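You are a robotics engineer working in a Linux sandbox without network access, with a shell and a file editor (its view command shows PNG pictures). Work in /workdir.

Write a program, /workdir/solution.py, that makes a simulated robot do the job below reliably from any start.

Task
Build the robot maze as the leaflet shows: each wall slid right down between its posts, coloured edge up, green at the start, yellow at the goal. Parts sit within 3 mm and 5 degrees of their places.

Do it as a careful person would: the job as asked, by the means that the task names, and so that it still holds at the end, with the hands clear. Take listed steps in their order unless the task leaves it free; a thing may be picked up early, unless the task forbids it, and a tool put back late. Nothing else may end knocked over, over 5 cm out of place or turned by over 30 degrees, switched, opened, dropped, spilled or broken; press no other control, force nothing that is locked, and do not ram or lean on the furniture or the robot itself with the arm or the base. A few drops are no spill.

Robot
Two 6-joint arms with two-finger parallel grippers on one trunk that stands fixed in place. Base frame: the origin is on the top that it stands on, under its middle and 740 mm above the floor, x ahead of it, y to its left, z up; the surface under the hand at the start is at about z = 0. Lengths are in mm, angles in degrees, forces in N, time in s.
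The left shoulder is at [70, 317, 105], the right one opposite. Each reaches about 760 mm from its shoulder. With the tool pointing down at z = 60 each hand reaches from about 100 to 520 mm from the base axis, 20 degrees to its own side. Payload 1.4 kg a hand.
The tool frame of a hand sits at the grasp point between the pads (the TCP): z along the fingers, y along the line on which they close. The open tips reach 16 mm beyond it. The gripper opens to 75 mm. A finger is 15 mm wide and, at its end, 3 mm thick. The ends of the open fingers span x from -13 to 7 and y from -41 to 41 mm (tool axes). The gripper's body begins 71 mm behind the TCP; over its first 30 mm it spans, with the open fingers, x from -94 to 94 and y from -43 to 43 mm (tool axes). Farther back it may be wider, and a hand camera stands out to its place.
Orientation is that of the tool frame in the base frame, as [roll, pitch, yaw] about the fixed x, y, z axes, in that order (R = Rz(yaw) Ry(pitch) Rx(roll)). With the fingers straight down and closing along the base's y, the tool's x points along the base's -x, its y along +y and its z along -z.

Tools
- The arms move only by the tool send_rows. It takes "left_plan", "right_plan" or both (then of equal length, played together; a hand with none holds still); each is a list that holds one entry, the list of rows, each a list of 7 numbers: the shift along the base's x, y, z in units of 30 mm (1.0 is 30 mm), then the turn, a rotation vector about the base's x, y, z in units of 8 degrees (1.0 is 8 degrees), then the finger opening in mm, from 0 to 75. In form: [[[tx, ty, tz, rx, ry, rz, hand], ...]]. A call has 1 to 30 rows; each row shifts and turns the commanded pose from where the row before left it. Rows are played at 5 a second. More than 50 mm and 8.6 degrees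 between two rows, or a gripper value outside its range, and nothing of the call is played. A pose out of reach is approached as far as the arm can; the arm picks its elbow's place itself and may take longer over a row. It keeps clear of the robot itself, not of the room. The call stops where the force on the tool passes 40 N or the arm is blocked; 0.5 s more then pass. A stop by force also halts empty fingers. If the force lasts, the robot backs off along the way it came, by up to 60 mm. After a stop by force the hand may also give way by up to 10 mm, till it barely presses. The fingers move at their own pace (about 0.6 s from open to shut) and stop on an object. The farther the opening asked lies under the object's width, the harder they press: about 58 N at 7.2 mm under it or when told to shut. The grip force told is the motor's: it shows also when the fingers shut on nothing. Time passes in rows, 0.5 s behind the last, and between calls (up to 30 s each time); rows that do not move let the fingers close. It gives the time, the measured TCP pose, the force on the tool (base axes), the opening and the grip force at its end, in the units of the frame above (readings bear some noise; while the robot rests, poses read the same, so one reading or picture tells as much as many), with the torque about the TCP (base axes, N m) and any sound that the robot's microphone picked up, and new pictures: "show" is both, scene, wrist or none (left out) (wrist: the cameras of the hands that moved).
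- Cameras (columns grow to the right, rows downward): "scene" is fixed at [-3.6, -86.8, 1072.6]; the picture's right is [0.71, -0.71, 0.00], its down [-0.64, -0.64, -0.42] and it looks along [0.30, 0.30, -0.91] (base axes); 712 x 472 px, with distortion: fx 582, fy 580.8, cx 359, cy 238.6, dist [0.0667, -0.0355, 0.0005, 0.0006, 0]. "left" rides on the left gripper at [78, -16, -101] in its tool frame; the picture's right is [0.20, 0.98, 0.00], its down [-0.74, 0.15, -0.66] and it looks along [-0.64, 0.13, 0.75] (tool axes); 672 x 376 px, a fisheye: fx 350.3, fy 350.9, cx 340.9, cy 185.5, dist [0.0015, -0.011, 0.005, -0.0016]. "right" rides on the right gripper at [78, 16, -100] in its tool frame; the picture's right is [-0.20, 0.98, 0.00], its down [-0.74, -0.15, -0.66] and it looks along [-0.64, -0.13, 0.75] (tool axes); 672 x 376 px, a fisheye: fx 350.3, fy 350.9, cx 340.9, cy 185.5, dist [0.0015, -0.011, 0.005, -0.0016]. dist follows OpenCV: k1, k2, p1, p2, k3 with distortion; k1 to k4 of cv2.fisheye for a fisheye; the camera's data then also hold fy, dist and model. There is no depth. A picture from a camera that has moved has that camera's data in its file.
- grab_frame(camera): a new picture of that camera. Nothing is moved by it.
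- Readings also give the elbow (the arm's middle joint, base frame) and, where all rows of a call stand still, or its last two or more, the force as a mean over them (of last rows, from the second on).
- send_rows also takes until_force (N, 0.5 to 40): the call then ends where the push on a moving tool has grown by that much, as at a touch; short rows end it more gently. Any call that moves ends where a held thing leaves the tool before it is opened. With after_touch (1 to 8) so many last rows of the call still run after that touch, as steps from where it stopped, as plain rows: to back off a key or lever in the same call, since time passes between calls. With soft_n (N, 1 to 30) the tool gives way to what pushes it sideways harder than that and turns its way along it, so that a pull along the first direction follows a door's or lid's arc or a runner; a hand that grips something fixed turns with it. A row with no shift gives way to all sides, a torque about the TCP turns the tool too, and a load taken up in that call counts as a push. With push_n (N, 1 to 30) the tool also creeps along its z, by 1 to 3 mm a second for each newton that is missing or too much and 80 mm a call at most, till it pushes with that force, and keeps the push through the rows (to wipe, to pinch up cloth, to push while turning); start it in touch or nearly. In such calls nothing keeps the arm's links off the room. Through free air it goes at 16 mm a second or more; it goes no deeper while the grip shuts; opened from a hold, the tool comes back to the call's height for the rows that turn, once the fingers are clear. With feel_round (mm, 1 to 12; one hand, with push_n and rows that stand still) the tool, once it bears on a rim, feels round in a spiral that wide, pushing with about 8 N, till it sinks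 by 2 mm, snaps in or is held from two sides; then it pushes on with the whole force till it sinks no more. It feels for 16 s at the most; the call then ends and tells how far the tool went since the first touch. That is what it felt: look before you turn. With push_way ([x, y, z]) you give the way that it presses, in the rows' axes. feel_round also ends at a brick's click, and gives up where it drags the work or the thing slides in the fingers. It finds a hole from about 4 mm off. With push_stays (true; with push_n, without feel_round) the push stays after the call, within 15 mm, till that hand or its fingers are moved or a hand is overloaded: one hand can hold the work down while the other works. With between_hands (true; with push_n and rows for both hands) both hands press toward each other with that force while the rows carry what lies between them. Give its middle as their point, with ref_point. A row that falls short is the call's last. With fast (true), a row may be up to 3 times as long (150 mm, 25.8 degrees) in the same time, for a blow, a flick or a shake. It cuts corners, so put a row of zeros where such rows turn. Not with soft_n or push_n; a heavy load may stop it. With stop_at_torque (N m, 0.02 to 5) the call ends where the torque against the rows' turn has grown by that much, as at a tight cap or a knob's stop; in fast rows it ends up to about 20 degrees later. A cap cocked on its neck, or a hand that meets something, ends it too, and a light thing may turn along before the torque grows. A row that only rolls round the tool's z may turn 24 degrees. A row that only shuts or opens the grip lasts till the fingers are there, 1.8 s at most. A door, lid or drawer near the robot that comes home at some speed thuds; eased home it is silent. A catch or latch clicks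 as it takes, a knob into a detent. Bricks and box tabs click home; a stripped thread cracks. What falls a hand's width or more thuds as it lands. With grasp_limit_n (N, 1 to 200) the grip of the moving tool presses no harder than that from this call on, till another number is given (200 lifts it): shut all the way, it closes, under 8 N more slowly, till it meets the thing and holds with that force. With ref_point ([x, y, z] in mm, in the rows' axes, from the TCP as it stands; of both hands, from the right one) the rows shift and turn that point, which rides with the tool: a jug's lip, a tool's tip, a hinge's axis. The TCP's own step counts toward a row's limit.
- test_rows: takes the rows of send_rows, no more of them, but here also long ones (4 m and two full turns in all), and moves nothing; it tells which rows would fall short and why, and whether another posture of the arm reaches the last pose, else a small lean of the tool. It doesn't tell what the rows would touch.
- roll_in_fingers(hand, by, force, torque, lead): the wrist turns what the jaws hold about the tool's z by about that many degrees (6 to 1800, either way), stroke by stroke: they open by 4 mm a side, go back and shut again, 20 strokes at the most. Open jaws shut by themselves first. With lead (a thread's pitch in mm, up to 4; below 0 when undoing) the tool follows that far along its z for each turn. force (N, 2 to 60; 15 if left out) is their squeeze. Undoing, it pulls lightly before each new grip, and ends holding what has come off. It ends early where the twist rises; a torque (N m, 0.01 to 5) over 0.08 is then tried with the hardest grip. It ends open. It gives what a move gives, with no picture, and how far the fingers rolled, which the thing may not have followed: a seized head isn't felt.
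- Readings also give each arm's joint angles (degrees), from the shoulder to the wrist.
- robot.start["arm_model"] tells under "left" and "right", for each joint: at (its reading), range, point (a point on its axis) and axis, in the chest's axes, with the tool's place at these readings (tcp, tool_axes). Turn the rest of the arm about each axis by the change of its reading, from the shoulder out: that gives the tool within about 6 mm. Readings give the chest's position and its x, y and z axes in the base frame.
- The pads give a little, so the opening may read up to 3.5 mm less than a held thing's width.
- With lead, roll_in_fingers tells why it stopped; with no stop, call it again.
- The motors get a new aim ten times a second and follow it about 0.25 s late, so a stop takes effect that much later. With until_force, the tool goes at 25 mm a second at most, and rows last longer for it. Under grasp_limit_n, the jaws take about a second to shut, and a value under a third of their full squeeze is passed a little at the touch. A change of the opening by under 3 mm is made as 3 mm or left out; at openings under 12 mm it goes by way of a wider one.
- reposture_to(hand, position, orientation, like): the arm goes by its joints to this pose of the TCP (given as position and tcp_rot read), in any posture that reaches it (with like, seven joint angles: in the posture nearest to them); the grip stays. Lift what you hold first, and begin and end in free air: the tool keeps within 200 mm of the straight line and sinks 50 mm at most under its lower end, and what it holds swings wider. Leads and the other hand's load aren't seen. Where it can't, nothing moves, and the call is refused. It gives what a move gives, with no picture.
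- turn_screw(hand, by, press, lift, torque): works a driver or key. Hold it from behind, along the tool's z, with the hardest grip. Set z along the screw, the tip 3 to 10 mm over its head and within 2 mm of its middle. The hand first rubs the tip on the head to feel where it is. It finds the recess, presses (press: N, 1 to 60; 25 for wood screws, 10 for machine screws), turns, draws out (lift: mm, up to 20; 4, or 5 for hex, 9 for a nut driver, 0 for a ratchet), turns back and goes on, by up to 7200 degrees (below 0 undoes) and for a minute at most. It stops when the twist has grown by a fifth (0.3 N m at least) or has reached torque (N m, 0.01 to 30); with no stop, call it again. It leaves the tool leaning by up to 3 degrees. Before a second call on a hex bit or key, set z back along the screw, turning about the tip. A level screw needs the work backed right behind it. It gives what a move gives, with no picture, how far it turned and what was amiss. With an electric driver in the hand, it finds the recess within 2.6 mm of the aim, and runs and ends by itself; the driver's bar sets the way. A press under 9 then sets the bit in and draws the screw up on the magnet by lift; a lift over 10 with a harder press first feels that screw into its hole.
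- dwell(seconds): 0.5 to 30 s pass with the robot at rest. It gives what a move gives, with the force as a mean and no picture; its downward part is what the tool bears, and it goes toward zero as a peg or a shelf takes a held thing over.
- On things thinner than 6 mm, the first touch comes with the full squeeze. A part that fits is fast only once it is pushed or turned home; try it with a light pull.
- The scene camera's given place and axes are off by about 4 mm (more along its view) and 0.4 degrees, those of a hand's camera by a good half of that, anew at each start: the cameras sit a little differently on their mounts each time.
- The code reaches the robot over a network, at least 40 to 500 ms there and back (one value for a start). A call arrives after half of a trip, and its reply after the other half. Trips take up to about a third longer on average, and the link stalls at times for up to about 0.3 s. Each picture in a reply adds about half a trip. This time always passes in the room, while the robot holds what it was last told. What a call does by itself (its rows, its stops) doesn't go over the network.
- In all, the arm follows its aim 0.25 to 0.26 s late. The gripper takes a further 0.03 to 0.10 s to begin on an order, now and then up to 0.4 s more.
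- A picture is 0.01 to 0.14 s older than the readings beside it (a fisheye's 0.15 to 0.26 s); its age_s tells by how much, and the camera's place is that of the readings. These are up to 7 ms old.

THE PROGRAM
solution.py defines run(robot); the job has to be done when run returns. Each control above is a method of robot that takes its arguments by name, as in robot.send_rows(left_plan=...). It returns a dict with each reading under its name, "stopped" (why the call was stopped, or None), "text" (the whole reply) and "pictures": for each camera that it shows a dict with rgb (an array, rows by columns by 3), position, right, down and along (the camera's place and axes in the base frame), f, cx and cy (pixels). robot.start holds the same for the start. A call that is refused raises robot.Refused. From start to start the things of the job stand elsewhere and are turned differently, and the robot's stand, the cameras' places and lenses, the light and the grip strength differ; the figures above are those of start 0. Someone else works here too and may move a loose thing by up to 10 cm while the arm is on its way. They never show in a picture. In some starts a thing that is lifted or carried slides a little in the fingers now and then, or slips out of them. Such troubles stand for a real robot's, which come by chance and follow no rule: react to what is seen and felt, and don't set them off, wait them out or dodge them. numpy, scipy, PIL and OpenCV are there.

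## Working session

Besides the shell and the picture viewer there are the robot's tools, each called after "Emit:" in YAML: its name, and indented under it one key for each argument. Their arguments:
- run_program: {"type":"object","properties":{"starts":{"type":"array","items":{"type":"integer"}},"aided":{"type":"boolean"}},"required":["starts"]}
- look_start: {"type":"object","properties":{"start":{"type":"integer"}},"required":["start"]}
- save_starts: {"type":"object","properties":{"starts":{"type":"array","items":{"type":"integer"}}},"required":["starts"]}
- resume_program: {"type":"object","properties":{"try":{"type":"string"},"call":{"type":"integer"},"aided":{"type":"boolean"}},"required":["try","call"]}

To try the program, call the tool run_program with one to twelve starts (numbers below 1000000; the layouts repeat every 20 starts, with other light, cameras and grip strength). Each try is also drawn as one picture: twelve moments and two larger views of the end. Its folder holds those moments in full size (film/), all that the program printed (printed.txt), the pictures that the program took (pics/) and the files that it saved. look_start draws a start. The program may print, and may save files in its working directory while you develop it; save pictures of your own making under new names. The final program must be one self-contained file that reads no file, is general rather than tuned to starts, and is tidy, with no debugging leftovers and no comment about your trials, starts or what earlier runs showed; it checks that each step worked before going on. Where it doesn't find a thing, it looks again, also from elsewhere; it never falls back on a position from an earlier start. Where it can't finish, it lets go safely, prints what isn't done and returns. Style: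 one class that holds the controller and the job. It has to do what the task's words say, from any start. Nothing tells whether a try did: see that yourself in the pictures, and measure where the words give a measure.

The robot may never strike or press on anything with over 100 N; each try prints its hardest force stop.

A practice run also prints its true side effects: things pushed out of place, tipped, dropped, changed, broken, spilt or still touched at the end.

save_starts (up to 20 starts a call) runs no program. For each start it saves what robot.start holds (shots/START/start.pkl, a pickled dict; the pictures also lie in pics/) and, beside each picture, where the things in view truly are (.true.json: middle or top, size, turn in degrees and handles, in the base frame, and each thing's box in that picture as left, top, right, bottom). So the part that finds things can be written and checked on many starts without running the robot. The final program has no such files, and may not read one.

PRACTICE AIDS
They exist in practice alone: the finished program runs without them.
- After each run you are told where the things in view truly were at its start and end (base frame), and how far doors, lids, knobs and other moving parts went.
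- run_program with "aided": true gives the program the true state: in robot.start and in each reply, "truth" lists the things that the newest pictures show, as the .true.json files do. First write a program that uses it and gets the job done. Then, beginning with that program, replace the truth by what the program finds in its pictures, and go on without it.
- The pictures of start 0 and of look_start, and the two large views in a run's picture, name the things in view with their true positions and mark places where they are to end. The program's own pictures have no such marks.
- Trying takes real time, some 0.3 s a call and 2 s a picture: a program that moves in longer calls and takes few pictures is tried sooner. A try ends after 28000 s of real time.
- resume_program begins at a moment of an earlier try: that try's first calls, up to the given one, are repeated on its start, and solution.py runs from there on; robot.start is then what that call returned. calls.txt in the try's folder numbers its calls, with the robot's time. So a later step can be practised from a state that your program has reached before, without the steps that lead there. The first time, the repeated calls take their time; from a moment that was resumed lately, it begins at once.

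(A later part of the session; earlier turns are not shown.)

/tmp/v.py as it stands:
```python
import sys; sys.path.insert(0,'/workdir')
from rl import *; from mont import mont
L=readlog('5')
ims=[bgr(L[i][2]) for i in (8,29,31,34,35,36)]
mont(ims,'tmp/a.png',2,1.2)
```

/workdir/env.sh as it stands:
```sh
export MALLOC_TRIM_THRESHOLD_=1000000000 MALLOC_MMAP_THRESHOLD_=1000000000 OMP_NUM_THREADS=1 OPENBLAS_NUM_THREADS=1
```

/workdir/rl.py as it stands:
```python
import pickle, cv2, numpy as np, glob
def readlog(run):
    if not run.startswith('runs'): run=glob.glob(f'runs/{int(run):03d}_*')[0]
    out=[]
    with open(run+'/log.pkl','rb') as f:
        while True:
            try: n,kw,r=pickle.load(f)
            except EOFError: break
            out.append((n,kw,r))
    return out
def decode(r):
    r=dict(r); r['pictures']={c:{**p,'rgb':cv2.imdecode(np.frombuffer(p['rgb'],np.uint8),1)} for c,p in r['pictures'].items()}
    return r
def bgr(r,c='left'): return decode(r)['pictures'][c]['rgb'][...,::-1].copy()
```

```bash
cd /workdir && awk '/^wall 2 /,/^wall 4 /' runs/008_start17/printed.txt; cat v.py cases.py
```

```text
wall 2 t 93.1
   [call 37 send_rows t=101.6]
  pick red [376.7 504.9  23.8   0.   -0.   89.9] room 42.38075982217515
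   [call 38 send_rows t=104.5]
  refit [376.6 504.5  24.9   0.1  -0.   90. ] 0.99 155 [0.47 0.14 0.8  0.39 0.38 0.11]
  error [-0.37 -0.97 -2.02 -0.14  0.25  0.38]
  down [ 0.79 -0.08 -1.62  0.06 -0.08  0.02]
   [call 40 send_rows t=108.0]
  grip 7.1 53.4
  expect [ 0.73  0.32 11.79  0.21  0.    0.32]
   [call 41 send_rows t=109.6]
  held [-0.26  0.08 12.04 -0.07 -0.19  0.44] 0.88 97 True [0.75 0.21 1.01 0.39 0.63 0.23] -0.9
   [call 42 send_rows t=113.5]
  held [-0.74  0.22 12.64  0.51 -0.49  0.33] 0.91 146 True [0.23 0.13 0.42 0.17 0.26 0.22] -0.67
  gauge [ 1.59 -0.05 44.84  0.21  0.08 -0.43] [-1.1, 0.7, 1.0]
   [call 43 send_rows t=116.2]
  held [-0.73  0.21 12.67  0.56 -0.37  0.26] 0.88 138 True [0.25 0.14 0.44 0.17 0.27 0.24] -0.57
  gauge [-0.15  0.16 38.07 -0.42 -0.03  0.1 ] [0.4, 0.8, 1.7]
   [call 44 send_rows t=118.3]
  held [-0.63  0.25 12.51  0.64 -0.3   0.09] 0.87 123 True [0.41 0.16 0.59 0.19 0.39 0.27] -0.59
  gauge [-0.81 -0.86 28.19 -0.49  0.13  0.4 ] [3.2, 2.8, 7.2]
   [call 46 send_rows t=121.2]
  held [-0.24  0.19 11.84  0.42  5.91  0.34] 0.9 128 True [0.53 0.13 0.62 0.19 0.37 0.2 ] -0.43
  gauge [ 0.97  0.04 16.87 -0.85  5.7   0.27] [-0.8, 1.9, 11.6]
   [call 47 send_rows t=123.1]
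  held [-0.16  0.17 11.74  0.36  5.93  0.34] 0.92 123 True [0.51 0.14 0.6  0.2  0.36 0.22] -0.4
  gauge [ 0.82 -0.04 15.58 -1.02  5.56  0.09] [3.1, 2.6, 15.6]
   [call 48 send_rows t=124.3]
  held [-0.25  0.2  11.88  0.37  5.86  0.37] 0.92 121 True [0.51 0.14 0.6  0.2  0.36 0.21] -0.44
  gauge [ 0.96  0.06 14.54 -1.38  5.36  0.03] [1.2, 2.3, 17.4]
   [call 51 send_rows t=128.2]
  in place [ 0.61  0.32 11.25 -1.26  7.52  0.31] 0.82 127 [0.84 0.47 2.38 0.4  2.05 0.5 ]
TROUBLE not verified
wall 3 t 128.2
   [call 52 send_rows t=132.3]
  pick red [331.5 505.2  24.6   0.   -0.   89.8] room 88.3017254255825
   [call 53 send_rows t=135.2]
  refit [331.1 505.7  24.7   0.1   0.   90. ] 0.98 157 [0.47 0.15 0.81 0.4  0.38 0.11]
  error [-0.8  -2.15 -1.55 -0.17  0.   -0.03]
  down [0.1  0.06 0.48 0.11 0.05 0.02]
   [call 55 send_rows t=138.7]
  grip 7.1 53.5
  expect [ 0.26  0.46 14.06  0.02 -0.01  0.03]
   [call 56 send_rows t=140.3]
  held [-0.55  0.11 15.01 -0.09 -0.73  0.27] 0.91 94 True [0.78 0.21 1.08 0.39 0.68 0.23] -0.9
   [call 57 send_rows t=145.7]
  held [-0.79 -0.1  15.49  0.35 -0.44  0.35] 0.93 141 True [0.26 0.11 0.49 0.16 0.28 0.18] -0.36
  gauge [-0.4  -1.09 47.59  0.57 -1.02 -0.45] [0.6, -0.1, 2.2]
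   [call 58 send_rows t=148.5]
  held [-0.73 -0.14 15.32  0.35 -0.4   0.42] 0.92 134 True [0.28 0.11 0.52 0.17 0.3  0.18] -0.32
  gauge [-0.14  0.24 36.92 -0.21  0.05 -0.27] [-2.8, -0.2, 0.6]
   [call 59 send_rows t=150.6]
  held [-0.58 -0.13 15.27  0.42 -0.09  0.39] 0.92 119 True [0.45 0.13 0.67 0.19 0.44 0.2 ] -0.27
  gauge [ 0.42 -0.19 20.17 -0.1   0.57  0.14] [-0.7, 0.8, 1.5]
   [call 61 send_rows t=153.6]
  held [-0.25 -0.17 14.82  0.52  0.31  0.47] 0.89 101 True [0.86 0.18 1.13 0.25 0.69 0.24] 0.02
  gauge [-0.16 -0.23  0.89 -0.09  0.82  0.08] [2.5, 1.9, 5.8]
   [call 64 send_rows t=157.4]
  in place [-0.37 -0.01  1.61 -0.28  0.67  0.59] 0.97 160 [0.84 0.18 1.36 0.25 0.93 0.18]
wall 4 t 157.4
import sys; from rl import *; from mont import mont
run=sys.argv[1]; L=readlog(run)
crop=eval(sys.argv[3]) if len(sys.argv)>3 else None
sc=float(sys.argv[4]) if len(sys.argv)>4 else 1
cols=int(sys.argv[5]) if len(sys.argv)>5 else 2
L=[l for l in L if l[0]!='test_rows']
ims=[]
for t in sys.argv[2].split(','):
    i=int(t); r=L[i][2]
    for c in r['pictures']:
        im=bgr(r,c)
        if crop: im=im[crop[1]:crop[3],crop[0]:crop[2]].copy()
        im=cv2.resize(im,None,fx=sc,fy=sc,interpolation=cv2.INTER_CUBIC)
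        cv2.putText(im,t,(3,14),0,.5,(0,255,255),1); ims.append(im)
mont(ims,'tmp/a.png',cols,1)
"""Replays a run with its own solution.py and records the state at each perception call."""
import sys, os, io, copy, pickle, importlib.util, contextlib
from rl import *
from replay import Replay, End, draw
from mont import mont
import main as M
np.set_printoptions(suppress=True,linewidth=200,precision=2)
NAMES=('locate','check_held','refit','spot_walls','in_place')
def cases(run):
    f='tmp/cases_'+run.split('/')[-1]+'.pkl'
    if os.path.exists(f): return pickle.load(open(f,'rb'))
    src=open(run+'/solution.py').read().split('# ---- development wrapper')[0]
    src=src.replace('Body = namedtuple("Body", "corners colours")','from main import Body')
    ns={}; exec(src,ns)
    r=Replay(run); b=ns['MazeBuilder'](r); out=[]
    for n in NAMES:
        if not hasattr(b,n): continue
        def wrap(n,fn):
            def g(view,*a,**k):
                st={k:v for k,v in vars(b).items() if k not in NAMES+('robot','reply','board_shape','note')}
                vv={k:v for k,v in vars(view).items() if k in('pose','located')}
                cam=getattr(view,'camera','left' if len(view.gripper.colours) else 'scene')
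                out.append((r.i,n,cam,pickle.dumps((st,vv,a)),{k:v for k,v in b.reply.items() if k!='pictures'}))
                return fn(view,*a,**k)
            return g
        setattr(b,n,wrap(n,getattr(b,n)))
    with contextlib.redirect_stdout(io.StringIO()):
        try: b.run()
        except End: pass
    pickle.dump(out,open(f,'wb')); return out
def each(run,name,calls=None):
    C=cases(run); r=Replay(run); b=M.MazeBuilder(r)
    for i,n,cam,blob,rep in C:
        if n!=name or calls and i not in calls: continue
        st,vv,a=pickle.loads(blob); vars(b).update(st)
        j=i
        while cam not in (r.L[j][2].get('pictures') or {}): j-=1
        b.reply={**rep,'pictures':decode(r.L[j][2])['pictures']}
        v=b.view(cam); vars(v).update(vv)
        yield i,b,v,a
if __name__=='__main__':
    run,name=sys.argv[1:3]
    calls=[int(t) for t in sys.argv[3].split(',')] if len(sys.argv)>3 and sys.argv[3] else None
    crop=eval(sys.argv[4]) if len(sys.argv)>4 else None; sc=float(sys.argv[5]) if len(sys.argv)>5 else 2
    ims=[]
    for i,b,v,a in each(run,name,calls):
        b.note=lambda k,v,f: ims.append(draw(v,f,crop,sc)) if calls else None
        print(i,end=' '); getattr(b,name)(v,*a)
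    if ims: mont(ims,'tmp/a.png',int(sys.argv[6]) if len(sys.argv)>6 else 1,1)
```

```bash
cd /workdir && source env.sh && python v.py runs/008_start17 43,44,46,48,51,64 "(0,0,672,376)" 1.3 2; awk '/^wall 0 /,/^wall 1 /' runs/008_start19/printed.txt;  awk '/^wall 5 /,/^wall 6 /' runs/008_start14/printed.txt; awk '/^wall 9 /,/^built/' runs/008_start16/printed.txt
```

```text
wall 0 t 14.2
   [call 4 send_rows t=21.0]
  pick yellow [293.2 514.7  23.4   0.   -0.   90. ] room 42.84111463935585
   [call 5 send_rows t=24.3]
  refit [293.1 513.4  25.3   0.1  -0.1  89.8] 0.99 163 [0.48 0.16 0.82 0.4  0.38 0.12]
  error [-0.58 -2.7   2.23  0.14 -0.2  -0.25]
   [call 6 send_rows t=27.3]
  refit [293.2 513.3  25.5   0.2  -0.2  89.8] 0.96 154 [0.51 0.16 0.87 0.39 0.38 0.12]
  error [-0.19 -0.32  0.67  0.27 -0.01 -0.13]
  down [ 0.7   0.4   0.13 -0.06  0.14  0.13]
   [call 8 send_rows t=31.4]
  grip 7.2 58.0
  expect [-0.38 -1.07 14.8   0.81 -0.22 -0.03]
   [call 9 send_rows t=33.4]
  held [-1.79 -1.95 17.63 -0.05 -2.1  -0.2 ] 0.92 82 True [1.04 0.25 1.48 0.39 0.98 0.28] -0.2
   [call 11 send_rows t=42.7]
  held [-0.5  -2.64 16.09  0.74 -0.67  0.46] 0.97 146 True [0.25 0.12 0.43 0.18 0.29 0.21] -0.04
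  gauge [ 1.78 -2.01 53.25  0.08  0.31 -0.78] [0.3, 0.6, 1.6]
   [call 12 send_rows t=45.6]
  held [-0.05 -2.77 15.6   0.88 -0.23  0.53] 0.92 130 True [0.39 0.12 0.57 0.18 0.38 0.22] -0.04
  gauge [-1.31 -0.53 35.15 -0.39  0.45  0.05] [-1.3, 0.8, 0.1]
   [call 13 send_rows t=48.9]
  held [-0.29 -2.79 15.87  0.85 -0.52  0.64] 0.93 143 True [0.27 0.11 0.45 0.17 0.3  0.19] -0.11
  gauge [ 0.76  0.77 38.5   0.03 -0.1  -0.16] [-0.5, 1.0, 1.3]
   [call 14 send_rows t=51.5]
  held [-0.26 -2.8  15.84  0.86 -0.45  0.67] 0.91 134 True [0.31 0.11 0.51 0.18 0.33 0.19] -0.02
  gauge [ 0.46  0.9  29.56  0.39 -0.07 -0.21] [4.0, -1.8, 9.5]
TROUBLE the wall did not enter its grooves
   [call 15 grab_frame t=None]
   [call 16 grab_frame t=None]
   [call 18 send_rows t=57.5]
  held [-0.5  -2.74 16.26  0.83 -0.54  0.73] 0.93 143 True [0.26 0.11 0.47 0.17 0.29 0.19] 0.0
  gauge [ 0.39 -1.08 48.72  0.24 -0.33 -0.06] [-0.3, 1.1, 2.0]
   [call 19 send_rows t=60.4]
  held [-0.43 -2.81 16.    0.74 -0.48  0.76] 0.94 142 True [0.26 0.1  0.48 0.17 0.3  0.17] -0.03
  gauge [ 0.21  0.19 36.76 -0.31  0.17  0.17] [-0.4, 1.1, 1.4]
   [call 20 send_rows t=62.7]
  held [-0.12 -2.79 15.67  0.51 -0.64  0.52] 0.94 113 True [0.5  0.12 0.72 0.23 0.5  0.2 ] -0.41
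  gauge [ 0.04 -0.   21.6   0.07  0.28  0.23] [1.7, 0.0, 2.0]
   [call 22 send_rows t=66.3]
  held [ 0.66 -2.68 14.86  0.79  0.64  0.49] 0.85 95 True [0.9  0.19 1.15 0.26 0.7  0.3 ] 0.47
  gauge [-0.7   0.04  0.9  -0.01  1.73  0.02] [3.1, -0.3, 5.5]
   [call 25 send_rows t=71.1]
  in place [-0.38  0.94 -0.06 -1.84  1.    0.63] 0.97 151 [0.85 0.17 1.37 0.27 0.93 0.19]
wall 1 t 71.1
wall 5 t 186.0
   [call 74 send_rows t=191.4]
  pick red [273.1 501.2  22.6   0.   -0.   90.2] room 87.81746644609541
   [call 75 send_rows t=194.3]
  refit [273.  500.1  23.9   0.2  -0.1  90.2] 0.98 159 [0.47 0.15 0.79 0.39 0.38 0.11]
  error [-0.89 -2.13 -0.16 -0.31  0.43 -0.17]
  down [-0.42 -0.11  0.03 -0.14  0.34  0.15]
   [call 77 send_rows t=198.0]
  grip 7.3 58.6
  expect [-1.08 -2.97 13.72  0.96 -0.07  0.05]
   [call 78 send_rows t=200.0]
  held [-1.98 -2.69 15.55 -0.14 -1.64  0.22] 0.94 88 True [0.89 0.21 1.24 0.39 0.81 0.26] -0.46
   [call 79 send_rows t=206.0]
  held [-1.06 -3.21 14.31  0.24 -0.78  0.51] 0.95 146 True [0.24 0.1  0.41 0.18 0.27 0.16] -0.45
  gauge [-1.2  -2.03 49.12 -0.29  1.32 -0.48] [-0.8, 1.2, 1.2]
   [call 80 send_rows t=208.8]
  held [-1.02 -3.2  14.32  0.34 -0.63  0.54] 0.95 150 True [0.24 0.1  0.39 0.17 0.27 0.17] -0.36
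  gauge [ 0.88 -0.02 37.77 -0.18  0.03  0.3 ] [-0.1, 0.8, 1.5]
   [call 81 send_rows t=211.9]
  held [-0.94 -3.22 14.23  0.35 -0.56  0.55] 0.95 146 True [0.26 0.1  0.41 0.18 0.28 0.17] -0.37
  gauge [-1.13 -0.11 36.46  0.13  0.25  0.06] [-1.0, 1.0, 2.2]
   [call 82 send_rows t=214.8]
  held [-1.05 -3.21 14.38  0.36 -0.61  0.58] 0.95 150 True [0.24 0.1  0.39 0.17 0.27 0.17] -0.32
  gauge [ 0.98  0.2  37.32  0.12 -0.4  -0.4 ] [0.5, 0.4, 1.8]
   [call 83 send_rows t=217.9]
  held [-1.   -3.21 14.32  0.36 -0.6   0.58] 0.94 144 True [0.25 0.1  0.4  0.18 0.27 0.18] -0.35
  gauge [-0.69 -0.45 37.54 -0.17  0.08  0.23] [0.0, 0.5, 1.5]
   [call 84 send_rows t=220.2]
  held [-0.54 -3.21 13.81  0.34  1.5   0.47] 0.93 124 True [0.44 0.12 0.58 0.21 0.39 0.21] -0.39
  gauge [-0.31 -0.68 28.21 -0.17  1.8   0.5 ] [2.6, -0.1, 8.2]
TROUBLE the wall did not enter its grooves
   [call 85 grab_frame t=None]
   [call 86 grab_frame t=None]
   [call 88 send_rows t=225.3]
  held [-0.86 -3.16 14.29  0.34  1.42  0.53] 0.96 144 True [0.24 0.1  0.38 0.17 0.27 0.18] -0.37
  gauge [ 0.5   1.26 49.3  -0.18  0.35 -0.09] [-0.4, 2.1, 2.5]
   [call 89 send_rows t=228.1]
  held [-0.79 -3.16 14.21  0.35  1.54  0.53] 0.95 142 True [0.26 0.11 0.42 0.18 0.26 0.18] -0.32
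  gauge [ 0.03 -1.03 37.12 -0.05 -0.23  0.19] [0.0, 1.3, 0.9]
   [call 90 send_rows t=231.2]
  held [-0.79 -3.15 14.21  0.38  1.52  0.53] 0.95 143 True [0.26 0.11 0.42 0.18 0.27 0.17] -0.32
  gauge [-0.07  0.26 36.49  0.04 -0.08 -0.29] [-0.2, 0.4, 2.3]
   [call 91 send_rows t=233.4]
  held [-0.49 -3.17 13.84  0.39  1.74  0.47] 0.92 119 True [0.49 0.12 0.63 0.22 0.42 0.2 ] -0.35
  gauge [ 0.    0.05 21.31  0.03  0.01 -0.24] [-0.1, 1.2, 1.4]
   [call 93 send_rows t=236.6]
  held [ 0.01 -3.23 13.26  0.46  2.26  0.67] 0.92 89 True [1.   0.18 1.19 0.26 0.68 0.27] 0.06
  gauge [-0.63 -0.22  0.49  0.05  0.38 -0.14] [1.3, -0.1, 8.0]
   [call 96 send_rows t=241.0]
  in place [-0.29  0.2   0.37 -0.82  0.56  0.34] 0.96 119 [0.88 0.15 1.4  0.26 0.9  0.2 ]
wall 6 t 241.0
wall 9 t 374.0
   [call 136 send_rows t=379.1]
  pick red [407.4  36.2  23.1   0.   -0.  -89.7] room 100.0
   [call 137 send_rows t=382.0]
  refit [406.9  37.1  24.4   0.   -0.  -89.6] 0.92 145 [0.5  0.14 0.81 0.39 0.38 0.13]
  error [-1.18  1.01  0.27  0.1  -0.24 -0.23]
  down [-0.07  0.81 -6.49  0.49  0.58  0.12]
   [call 139 send_rows t=390.8]
  grip 11.8 50.9
TROUBLE the fingers did not close on the wall
   [call 140 grab_frame t=None]
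   [call 141 grab_frame t=None]
   [call 144 send_rows t=398.8]
  pick red [409.2  35.8  22.5   0.    0.  -89.7] room 100.0
   [call 145 send_rows t=401.7]
  refit [408.7  36.9  24.1   0.   -0.  -89.6] 0.98 159 [0.48 0.15 0.78 0.39 0.38 0.12]
  error [ 0.77  0.44  3.08 -0.29 -0.16 -0.13]
  down [ 0.12 -1.63  1.66  0.09 -0.02  0.03]
   [call 147 send_rows t=405.7]
  grip 7.3 51.1
  expect [ 1.65 -1.48 14.56  0.08 -0.06  0.09]
   [call 148 send_rows t=407.6]
  held [ 1.2  -1.   16.28  0.02 -0.4  -0.2 ] 0.89 92 True [0.75 0.24 1.04 0.39 0.67 0.33] 0.02
   [call 149 send_rows t=412.4]
  held [ 1.31 -1.33 16.04  0.57 -0.42  0.19] 0.92 146 True [0.24 0.13 0.4  0.17 0.28 0.24] -0.15
  gauge [ 1.46 -2.72 46.3  -0.75 -0.23 -0.18] [0.1, 1.2, 1.2]
   [call 150 send_rows t=415.4]
  held [ 1.29 -1.41 16.07  0.64 -0.41  0.31] 0.9 144 True [0.26 0.13 0.42 0.17 0.29 0.23] -0.08
  gauge [-0.07 -0.61 37.99  0.15 -0.39 -0.27] [1.1, 1.3, 1.4]
   [call 151 send_rows t=418.7]
  held [ 1.29 -1.46 16.13  0.64 -0.35  0.4 ] 0.93 148 True [0.25 0.12 0.42 0.16 0.29 0.22] -0.05
  gauge [ 0.24  1.03 36.32 -0.26 -0.19 -0.12] [1.1, 1.3, 1.3]
   [call 152 send_rows t=421.8]
  held [ 1.2  -1.45 16.24  0.67 -0.44  0.41] 0.94 148 True [0.25 0.12 0.41 0.17 0.29 0.22] -0.06
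  gauge [ 0.33 -0.02 36.61  0.15  0.37 -0.  ] [1.5, -0.2, 1.5]
   [call 153 send_rows t=424.2]
  held [ 1.34 -1.48 16.1   0.71 -0.22  0.4 ] 0.91 128 True [0.47 0.14 0.67 0.19 0.45 0.25] 0.11
  gauge [ 0.1  -0.31 19.72  0.19  0.39  0.01] [0.0, 0.4, 1.8]
   [call 155 send_rows t=427.9]
  held [ 1.52 -1.46 15.94  0.67  0.01  0.34] 0.89 102 True [0.88 0.2  1.17 0.25 0.72 0.29] 0.29
  gauge [-0.   -0.04  0.09  0.41  0.72 -0.06] [0.0, -0.4, 8.1]
   [call 158 send_rows t=433.2]
  in place [-0.28  0.19  0.29 -0.65  0.53  0.21] 0.98 171 [0.84 0.18 1.39 0.25 0.95 0.17]
built [0, 1, 2, 3, 4, 5, 6, 7, 8, 9]
```

View /workdir/tmp/a.png

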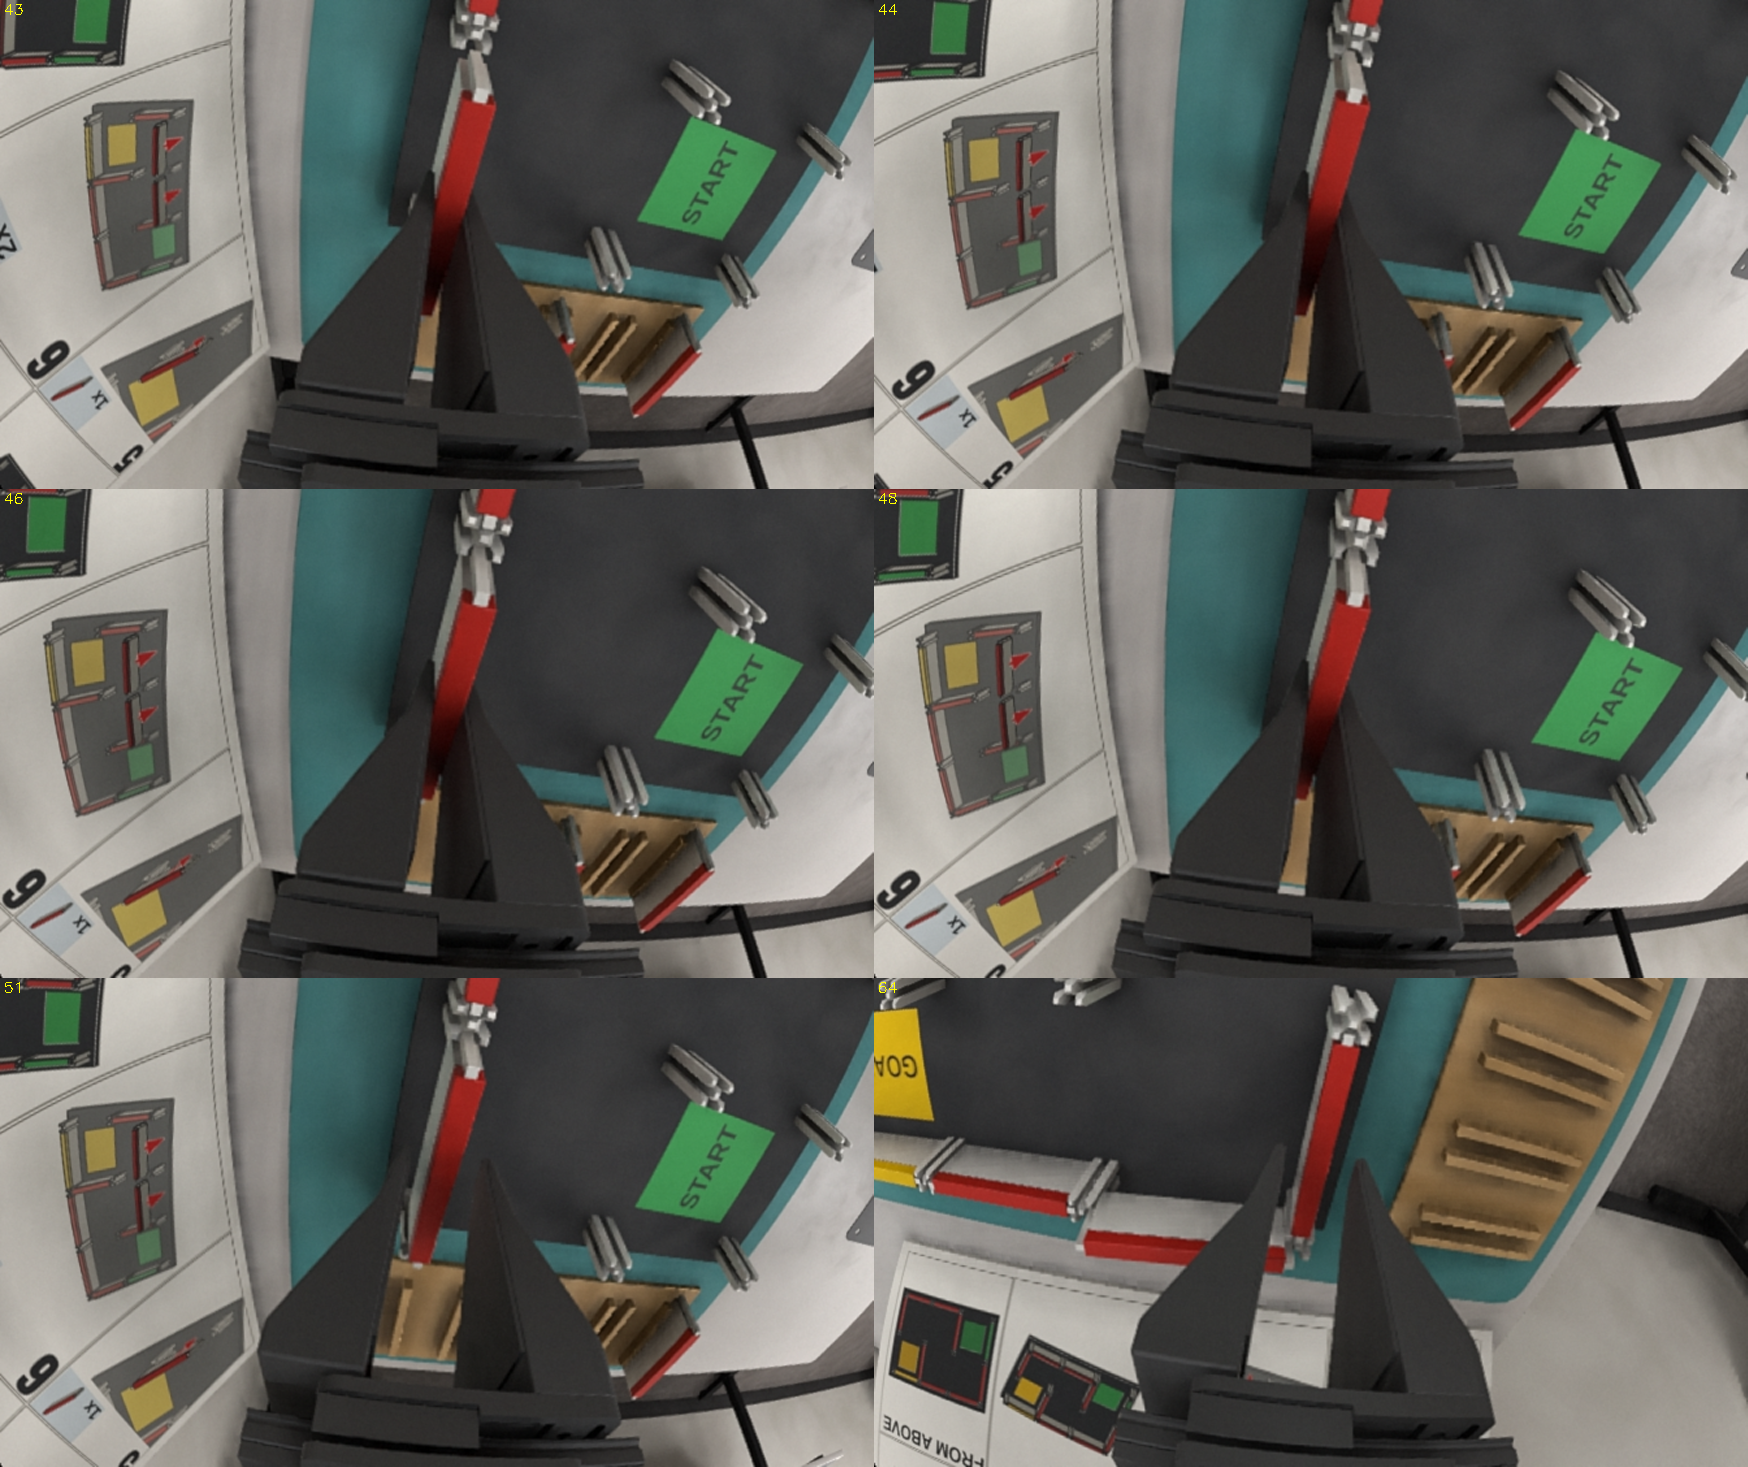

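```bash
cd /workdir && source env.sh && cat rl.py && python - <<'E'
from rl import *
import numpy as np
np.set_printoptions(suppress=True,linewidth=200,precision=2)
L=[l for l in readlog('runs/008_start16') if l[0]!='test_rows']
for i in range(136,148):
    n,kw,r=L[i]
    rows=np.array(kw.get('left_plan',[[[0]*7]])[0])
    print(i,n,len(rows),np.round(rows.sum(0)[:6]*[30,30,30,8,8,8],1),rows[-1,6],r.get('time'),r.get('left_position'),r.get('left_force'),r.get('left_joint angles'),r.get('left_opening'))
print(L[138][2]['text'])
print(L[139][2]['text'])
E
python v.py runs/008_start16 137,139,145,147 "(150,0,550,376)" 1.2 4
```

```text
import pickle, cv2, numpy as np, glob
def readlog(run):
    if not run.startswith('runs'): run=glob.glob(f'runs/{int(run):03d}_*')[0]
    out=[]
    with open(run+'/log.pkl','rb') as f:
        while True:
            try: n,kw,r=pickle.load(f)
            except EOFError: break
            out.append((n,kw,r))
    return out
def decode(r):
    r=dict(r); r['pictures']={c:{**p,'rgb':cv2.imdecode(np.frombuffer(p['rgb'],np.uint8),1)} for c,p in r['pictures'].items()}
    return r
def bgr(r,c='left'): return decode(r)['pictures'][c]['rgb'][...,::-1].copy()
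136 send_rows 19 [ 159.5 -243.2    5.6   -1.7    0.6    0.3] 34.0 379.1 [399.1, 34.8, 93.7] [1.6, 0.0, 0.8] [42.1, 44.9, 0.0, 49.1, 84.9, 89.5, -46.5] 34.2
137 send_rows 9 [  2.2 -10.7 -31.8   0.2  -0.1  -0.5] 26.0 382.0 [401.8, 23.6, 63.4] [0.8, 0.1, 1.0] [42.9, 47.1, 0.0, 52.2, 79.6, 89.5, -45.9] 26.2
138 send_rows 6 [ -0.7   0.6 -25.8   0.1  -0.3  -0.2] 26.0 384.3 [401.0, 25.0, 31.1] [2.8, -1.9, 1.6] [42.9, 47.2, 0.0, 59.4, 72.9, 89.7, -45.9] 26.2
139 send_rows 4 [0. 0. 0. 0. 0. 0.] 0.0 390.8 [406.3, 24.8, 31.0] [0.8, 2.2, -1.2] [42.9, 47.3, 0.0, 59.4, 72.0, 90.9, -46.1] 11.8
140 grab_frame 1 [0 0 0 0 0 0] 0 None None None None None
141 grab_frame 1 [0 0 0 0 0 0] 0 None None None None None
142 send_rows 2 [0. 0. 0. 0. 0. 0.] 20.0 393.4 [405.9, 24.7, 30.9] [3.0, -2.7, 1.3] [42.9, 47.3, 0.0, 59.4, 72.1, 90.7, -46.1] 19.7
143 send_rows 8 [ 0.   0.  67.4 -0.  -0.  -0. ] 20.0 395.9 [400.3, 28.0, 96.0] [-8.6, 8.3, -4.1] [43.1, 47.5, 0.0, 44.1, 87.6, 90.8, -46.1] 19.7
144 send_rows 10 [ -1.1  10.8 -12.2  -0.    0.1  -0.1] 34.0 398.8 [401.0, 36.2, 92.5] [1.8, 0.2, 0.9] [41.9, 44.6, 0.0, 49.9, 84.2, 89.6, -47.4] 33.8
145 send_rows 9 [  2.4 -12.4 -31.    0.1   0.1   0.3] 26.0 401.7 [402.1, 24.2, 60.4] [2.0, -1.1, 1.4] [42.9, 47.1, 0.0, 52.9, 79.1, 89.8, -45.9] 25.8
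146 send_rows 5 [  1.2   0.  -23.   -0.3  -0.2  -0.1] 26.0 403.8 [403.4, 22.6, 39.1] [1.2, -0.7, 2.2] [43.0, 47.3, 0.0, 57.4, 74.2, 89.8, -45.9] 25.8
147 send_rows 4 [0. 0. 0. 0. 0. 0.] 0.0 405.7 [403.8, 22.5, 38.1] [3.7, -2.2, 4.2] [42.9, 47.3, 0.0, 57.6, 73.9, 89.8, -45.9] 7.3
time: 384.3
left_position: [401.0, 25.0, 31.1]
left_tcp_rot: [179.9, 0.5, 91.2]
left_force: [2.8, -1.9, 1.6]
left_torque: [0.0, 0.05, 0.01]
left_opening: 26.2
left_gripper_force: 0.1
left_joint angles: [42.9, 47.2, 0.0, 59.4, 72.9, 89.7, -45.9]
left_elbow: [217.1, 153.9, 283.8]
right_position: [398.2, -296.0, 123.7]
right_tcp_rot: [179.7, -0.8, 179.6]
right_force: [0.2, -0.3, 0.4]
right_torque: [0.02, 0.01, -0.03]
right_opening: 75.0
right_gripper_force: 0.1
right_joint angles: [0.4, 25.6, 0.0, 73.6, 81.6, 89.6, 0.8]
right_elbow: [193.9, -299.0, 343.0]
left joints allow a turn about the tool's z of: [70.0, -170.0]
chest position: [-0.0, 0.1, 104.9]
chest axes: [[1.0, 0.0, 0.0], [0.0, 1.0, 0.0], [0.0, 0.0, 1.0]]
time: 390.8
left_position: [406.3, 24.8, 31.0]
left_tcp_rot: [178.4, 0.3, 91.0]
left_force: [0.8, 2.2, -1.2]
left_mean force: [0.64, 1.11, -0.07]
left_torque: [-0.08, 0.04, -0.03]
left_opening: 11.8
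left_gripper_force: 50.9
left_joint angles: [42.9, 47.3, 0.0, 59.4, 72.0, 90.9, -46.1]
left_elbow: [217.1, 153.9, 283.8]
right_position: [398.2, -296.0, 123.7]
right_tcp_rot: [179.7, -0.8, 179.6]
right_force: [-0.1, 0.3, 0.9]
right_mean force: [-0.15, 0.01, -0.14]
right_torque: [-0.01, 0.03, 0.02]
right_opening: 75.0
right_gripper_force: 0.1
right_joint angles: [0.4, 25.6, 0.0, 73.6, 81.6, 89.6, 0.8]
right_elbow: [193.9, -299.0, 343.0]
left joints allow a turn about the tool's z of: [70.0, -170.0]
chest position: [-0.0, 0.1, 104.9]
chest axes: [[1.0, 0.0, 0.0], [0.0, 1.0, 0.0], [0.0, 0.0, 1.0]]
```

View /workdir/tmp/a.png

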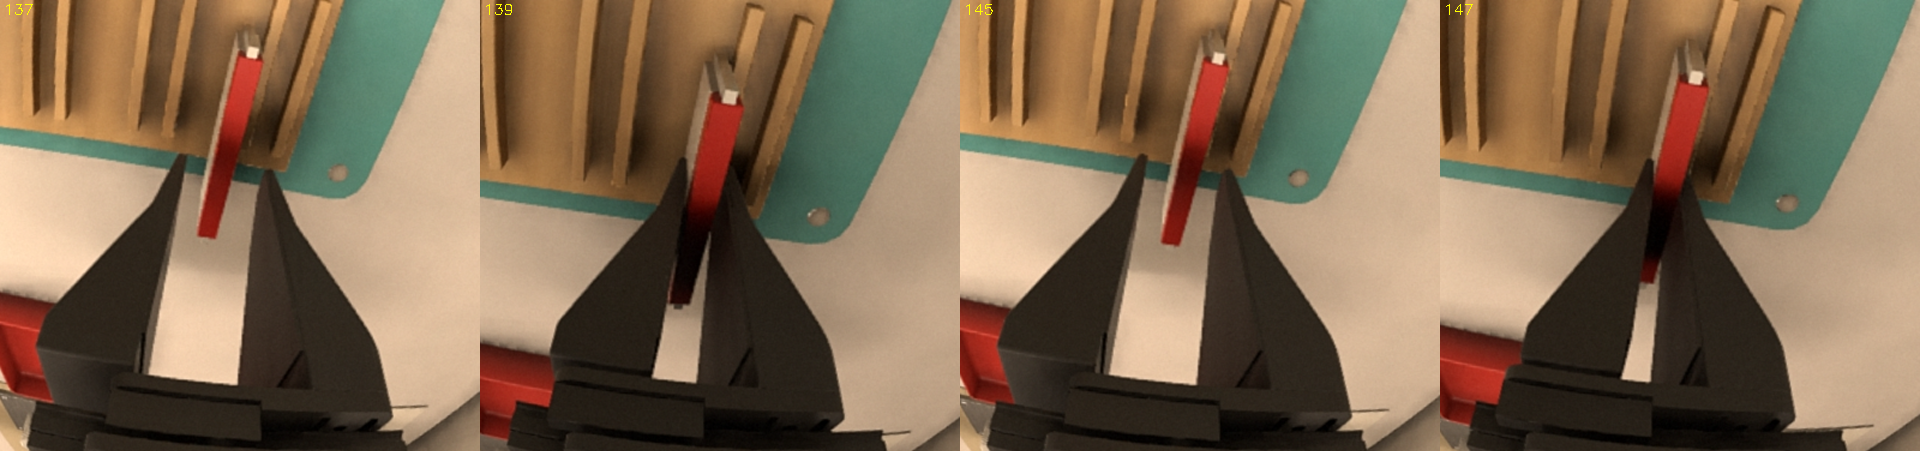

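```bash
cd /workdir && source env.sh && cat > st.py <<'E'
import glob,re,sys,numpy as np
np.set_printoptions(suppress=True,linewidth=200,precision=2)
def nums(s): return [float(x) for x in re.findall(r'-?\d+\.?\d*(?:e-?\d+)?',s)]
ent=[];downs=[];fin=[];inp=[]
for run in sum([sorted(glob.glob(f'runs/{int(r):03d}_*')) for r in sys.argv[1:]],[]):
    prev=None;last=None
    for l in open(run+'/printed.txt'):
        if l.startswith('  gauge'):
            g=nums(l)
            if prev and prev[2]>33 and g[2]<33: ent.append(prev[:6]+g+[int(run.split('start')[1])])
            prev=g;last=g
        if l.startswith('  down'): downs.append(nums(l))
        if l.startswith('  in place'): inp.append(nums(l)); fin.append(last)
ent=np.array(ent);downs=np.array(downs);fin=np.array(fin);inp=np.array(inp)
print(len(ent),'entry z pct',np.percentile(ent[:,8],[0,5,25,50,75,90,95,100]))
print(ent[ent[:,8]>23])
print('force z',np.percentile(ent[:,14],[0,50,90,95,100]))
print('drift',(ent[:,6:12]-ent[:,:6])[ent[:,8]<23].mean(0),(ent[:,6:12]-ent[:,:6])[ent[:,8]<23].std(0))
print('downs',downs.mean(0),downs.std(0),np.percentile(downs[:,2],[0,1,5,50,95,99,100]))
print('final gauge',fin.mean(0),fin.std(0),np.percentile(fin[:,2],[0,5,50,95,99]))
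print('in place',np.median(inp,0),inp.std(0),np.percentile(inp[:,2],[0,5,50,95,99]))
E
python st.py 7 8
```

```text
203 entry z pct [17.31 19.   19.91 20.35 20.91 21.89 22.78 32.6 ]
[[-2.02 -0.48 37.33 -0.03  0.37 -0.18 -0.41  1.46 32.6   0.46  0.21  0.   -3.4  -0.5   0.   10.  ]
 [ 0.97  0.55 38.17 -0.12 -0.16  0.1  -0.16 -0.11 23.06 -0.07 -0.17  0.21  2.4   2.1   2.3  10.  ]
 [-0.55  0.14 33.82 -0.25  0.3  -0.08 -0.2  -0.54 23.97 -0.08  0.24 -0.12 -0.1   0.3   2.1  12.  ]
 [ 0.49 -0.77 34.18 -0.27  0.08 -0.21  0.27  0.2  23.25 -0.34  0.56 -0.13 -0.4   0.3   2.1   9.  ]
 [-0.69 -0.45 37.54 -0.17  0.08  0.23 -0.31 -0.68 28.21 -0.17  1.8   0.5   2.6  -0.1   8.2  14.  ]
 [-0.15  0.16 38.07 -0.42 -0.03  0.1  -0.81 -0.86 28.19 -0.49  0.13  0.4   3.2   2.8   7.2  17.  ]
 [-0.3   0.48 34.67  0.27  0.26  0.18  0.18 -0.   23.93  0.07  0.18  0.29  0.9   0.6   2.3  17.  ]
 [ 0.76  0.77 38.5   0.03 -0.1  -0.16  0.46  0.9  29.56  0.39 -0.07 -0.21  4.   -1.8   9.5  19.  ]
 [-0.83  0.13 34.46  0.17  0.14 -0.09  0.43 -0.16 24.95  0.11  0.35 -0.13  0.6   1.5   1.7  21.  ]
 [-0.13 -0.37 34.8  -0.19  0.52  0.01 -0.06  0.4  23.62 -0.18  0.61  0.03  0.4  -0.7   2.   25.  ]]
force z [-0.5  1.7  2.3  2.4  9.5]
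drift [  0.02  -0.14 -16.52  -0.     0.22   0.1 ] [0.47 0.38 1.17 0.2  0.28 0.17]
downs [ 0.18 -0.24  0.04  0.08  0.07  0.06] [0.71 0.73 1.44 0.18 0.18 0.14] [-6.49 -5.45 -2.03  0.14  1.94  2.84  4.3 ]
final gauge [-0.26 -0.02  0.49  0.07  0.69  0.06  1.81  0.24  7.37] [0.39 0.21 1.18 0.27 0.52 0.21 1.38 1.07 1.86] [-1.71 -0.57  0.39  1.35  1.95]
in place [ -0.3    0.27   0.41  -0.77   0.67   0.41   0.98 146.     0.84   0.17   1.38   0.26   0.95   0.19] [ 0.14  0.23  1.    0.38  0.65  0.21  0.02 26.66  0.01  0.05  0.24  0.17  0.17  0.04] [-1.95 -1.12  0.41  1.23  1.61]
```

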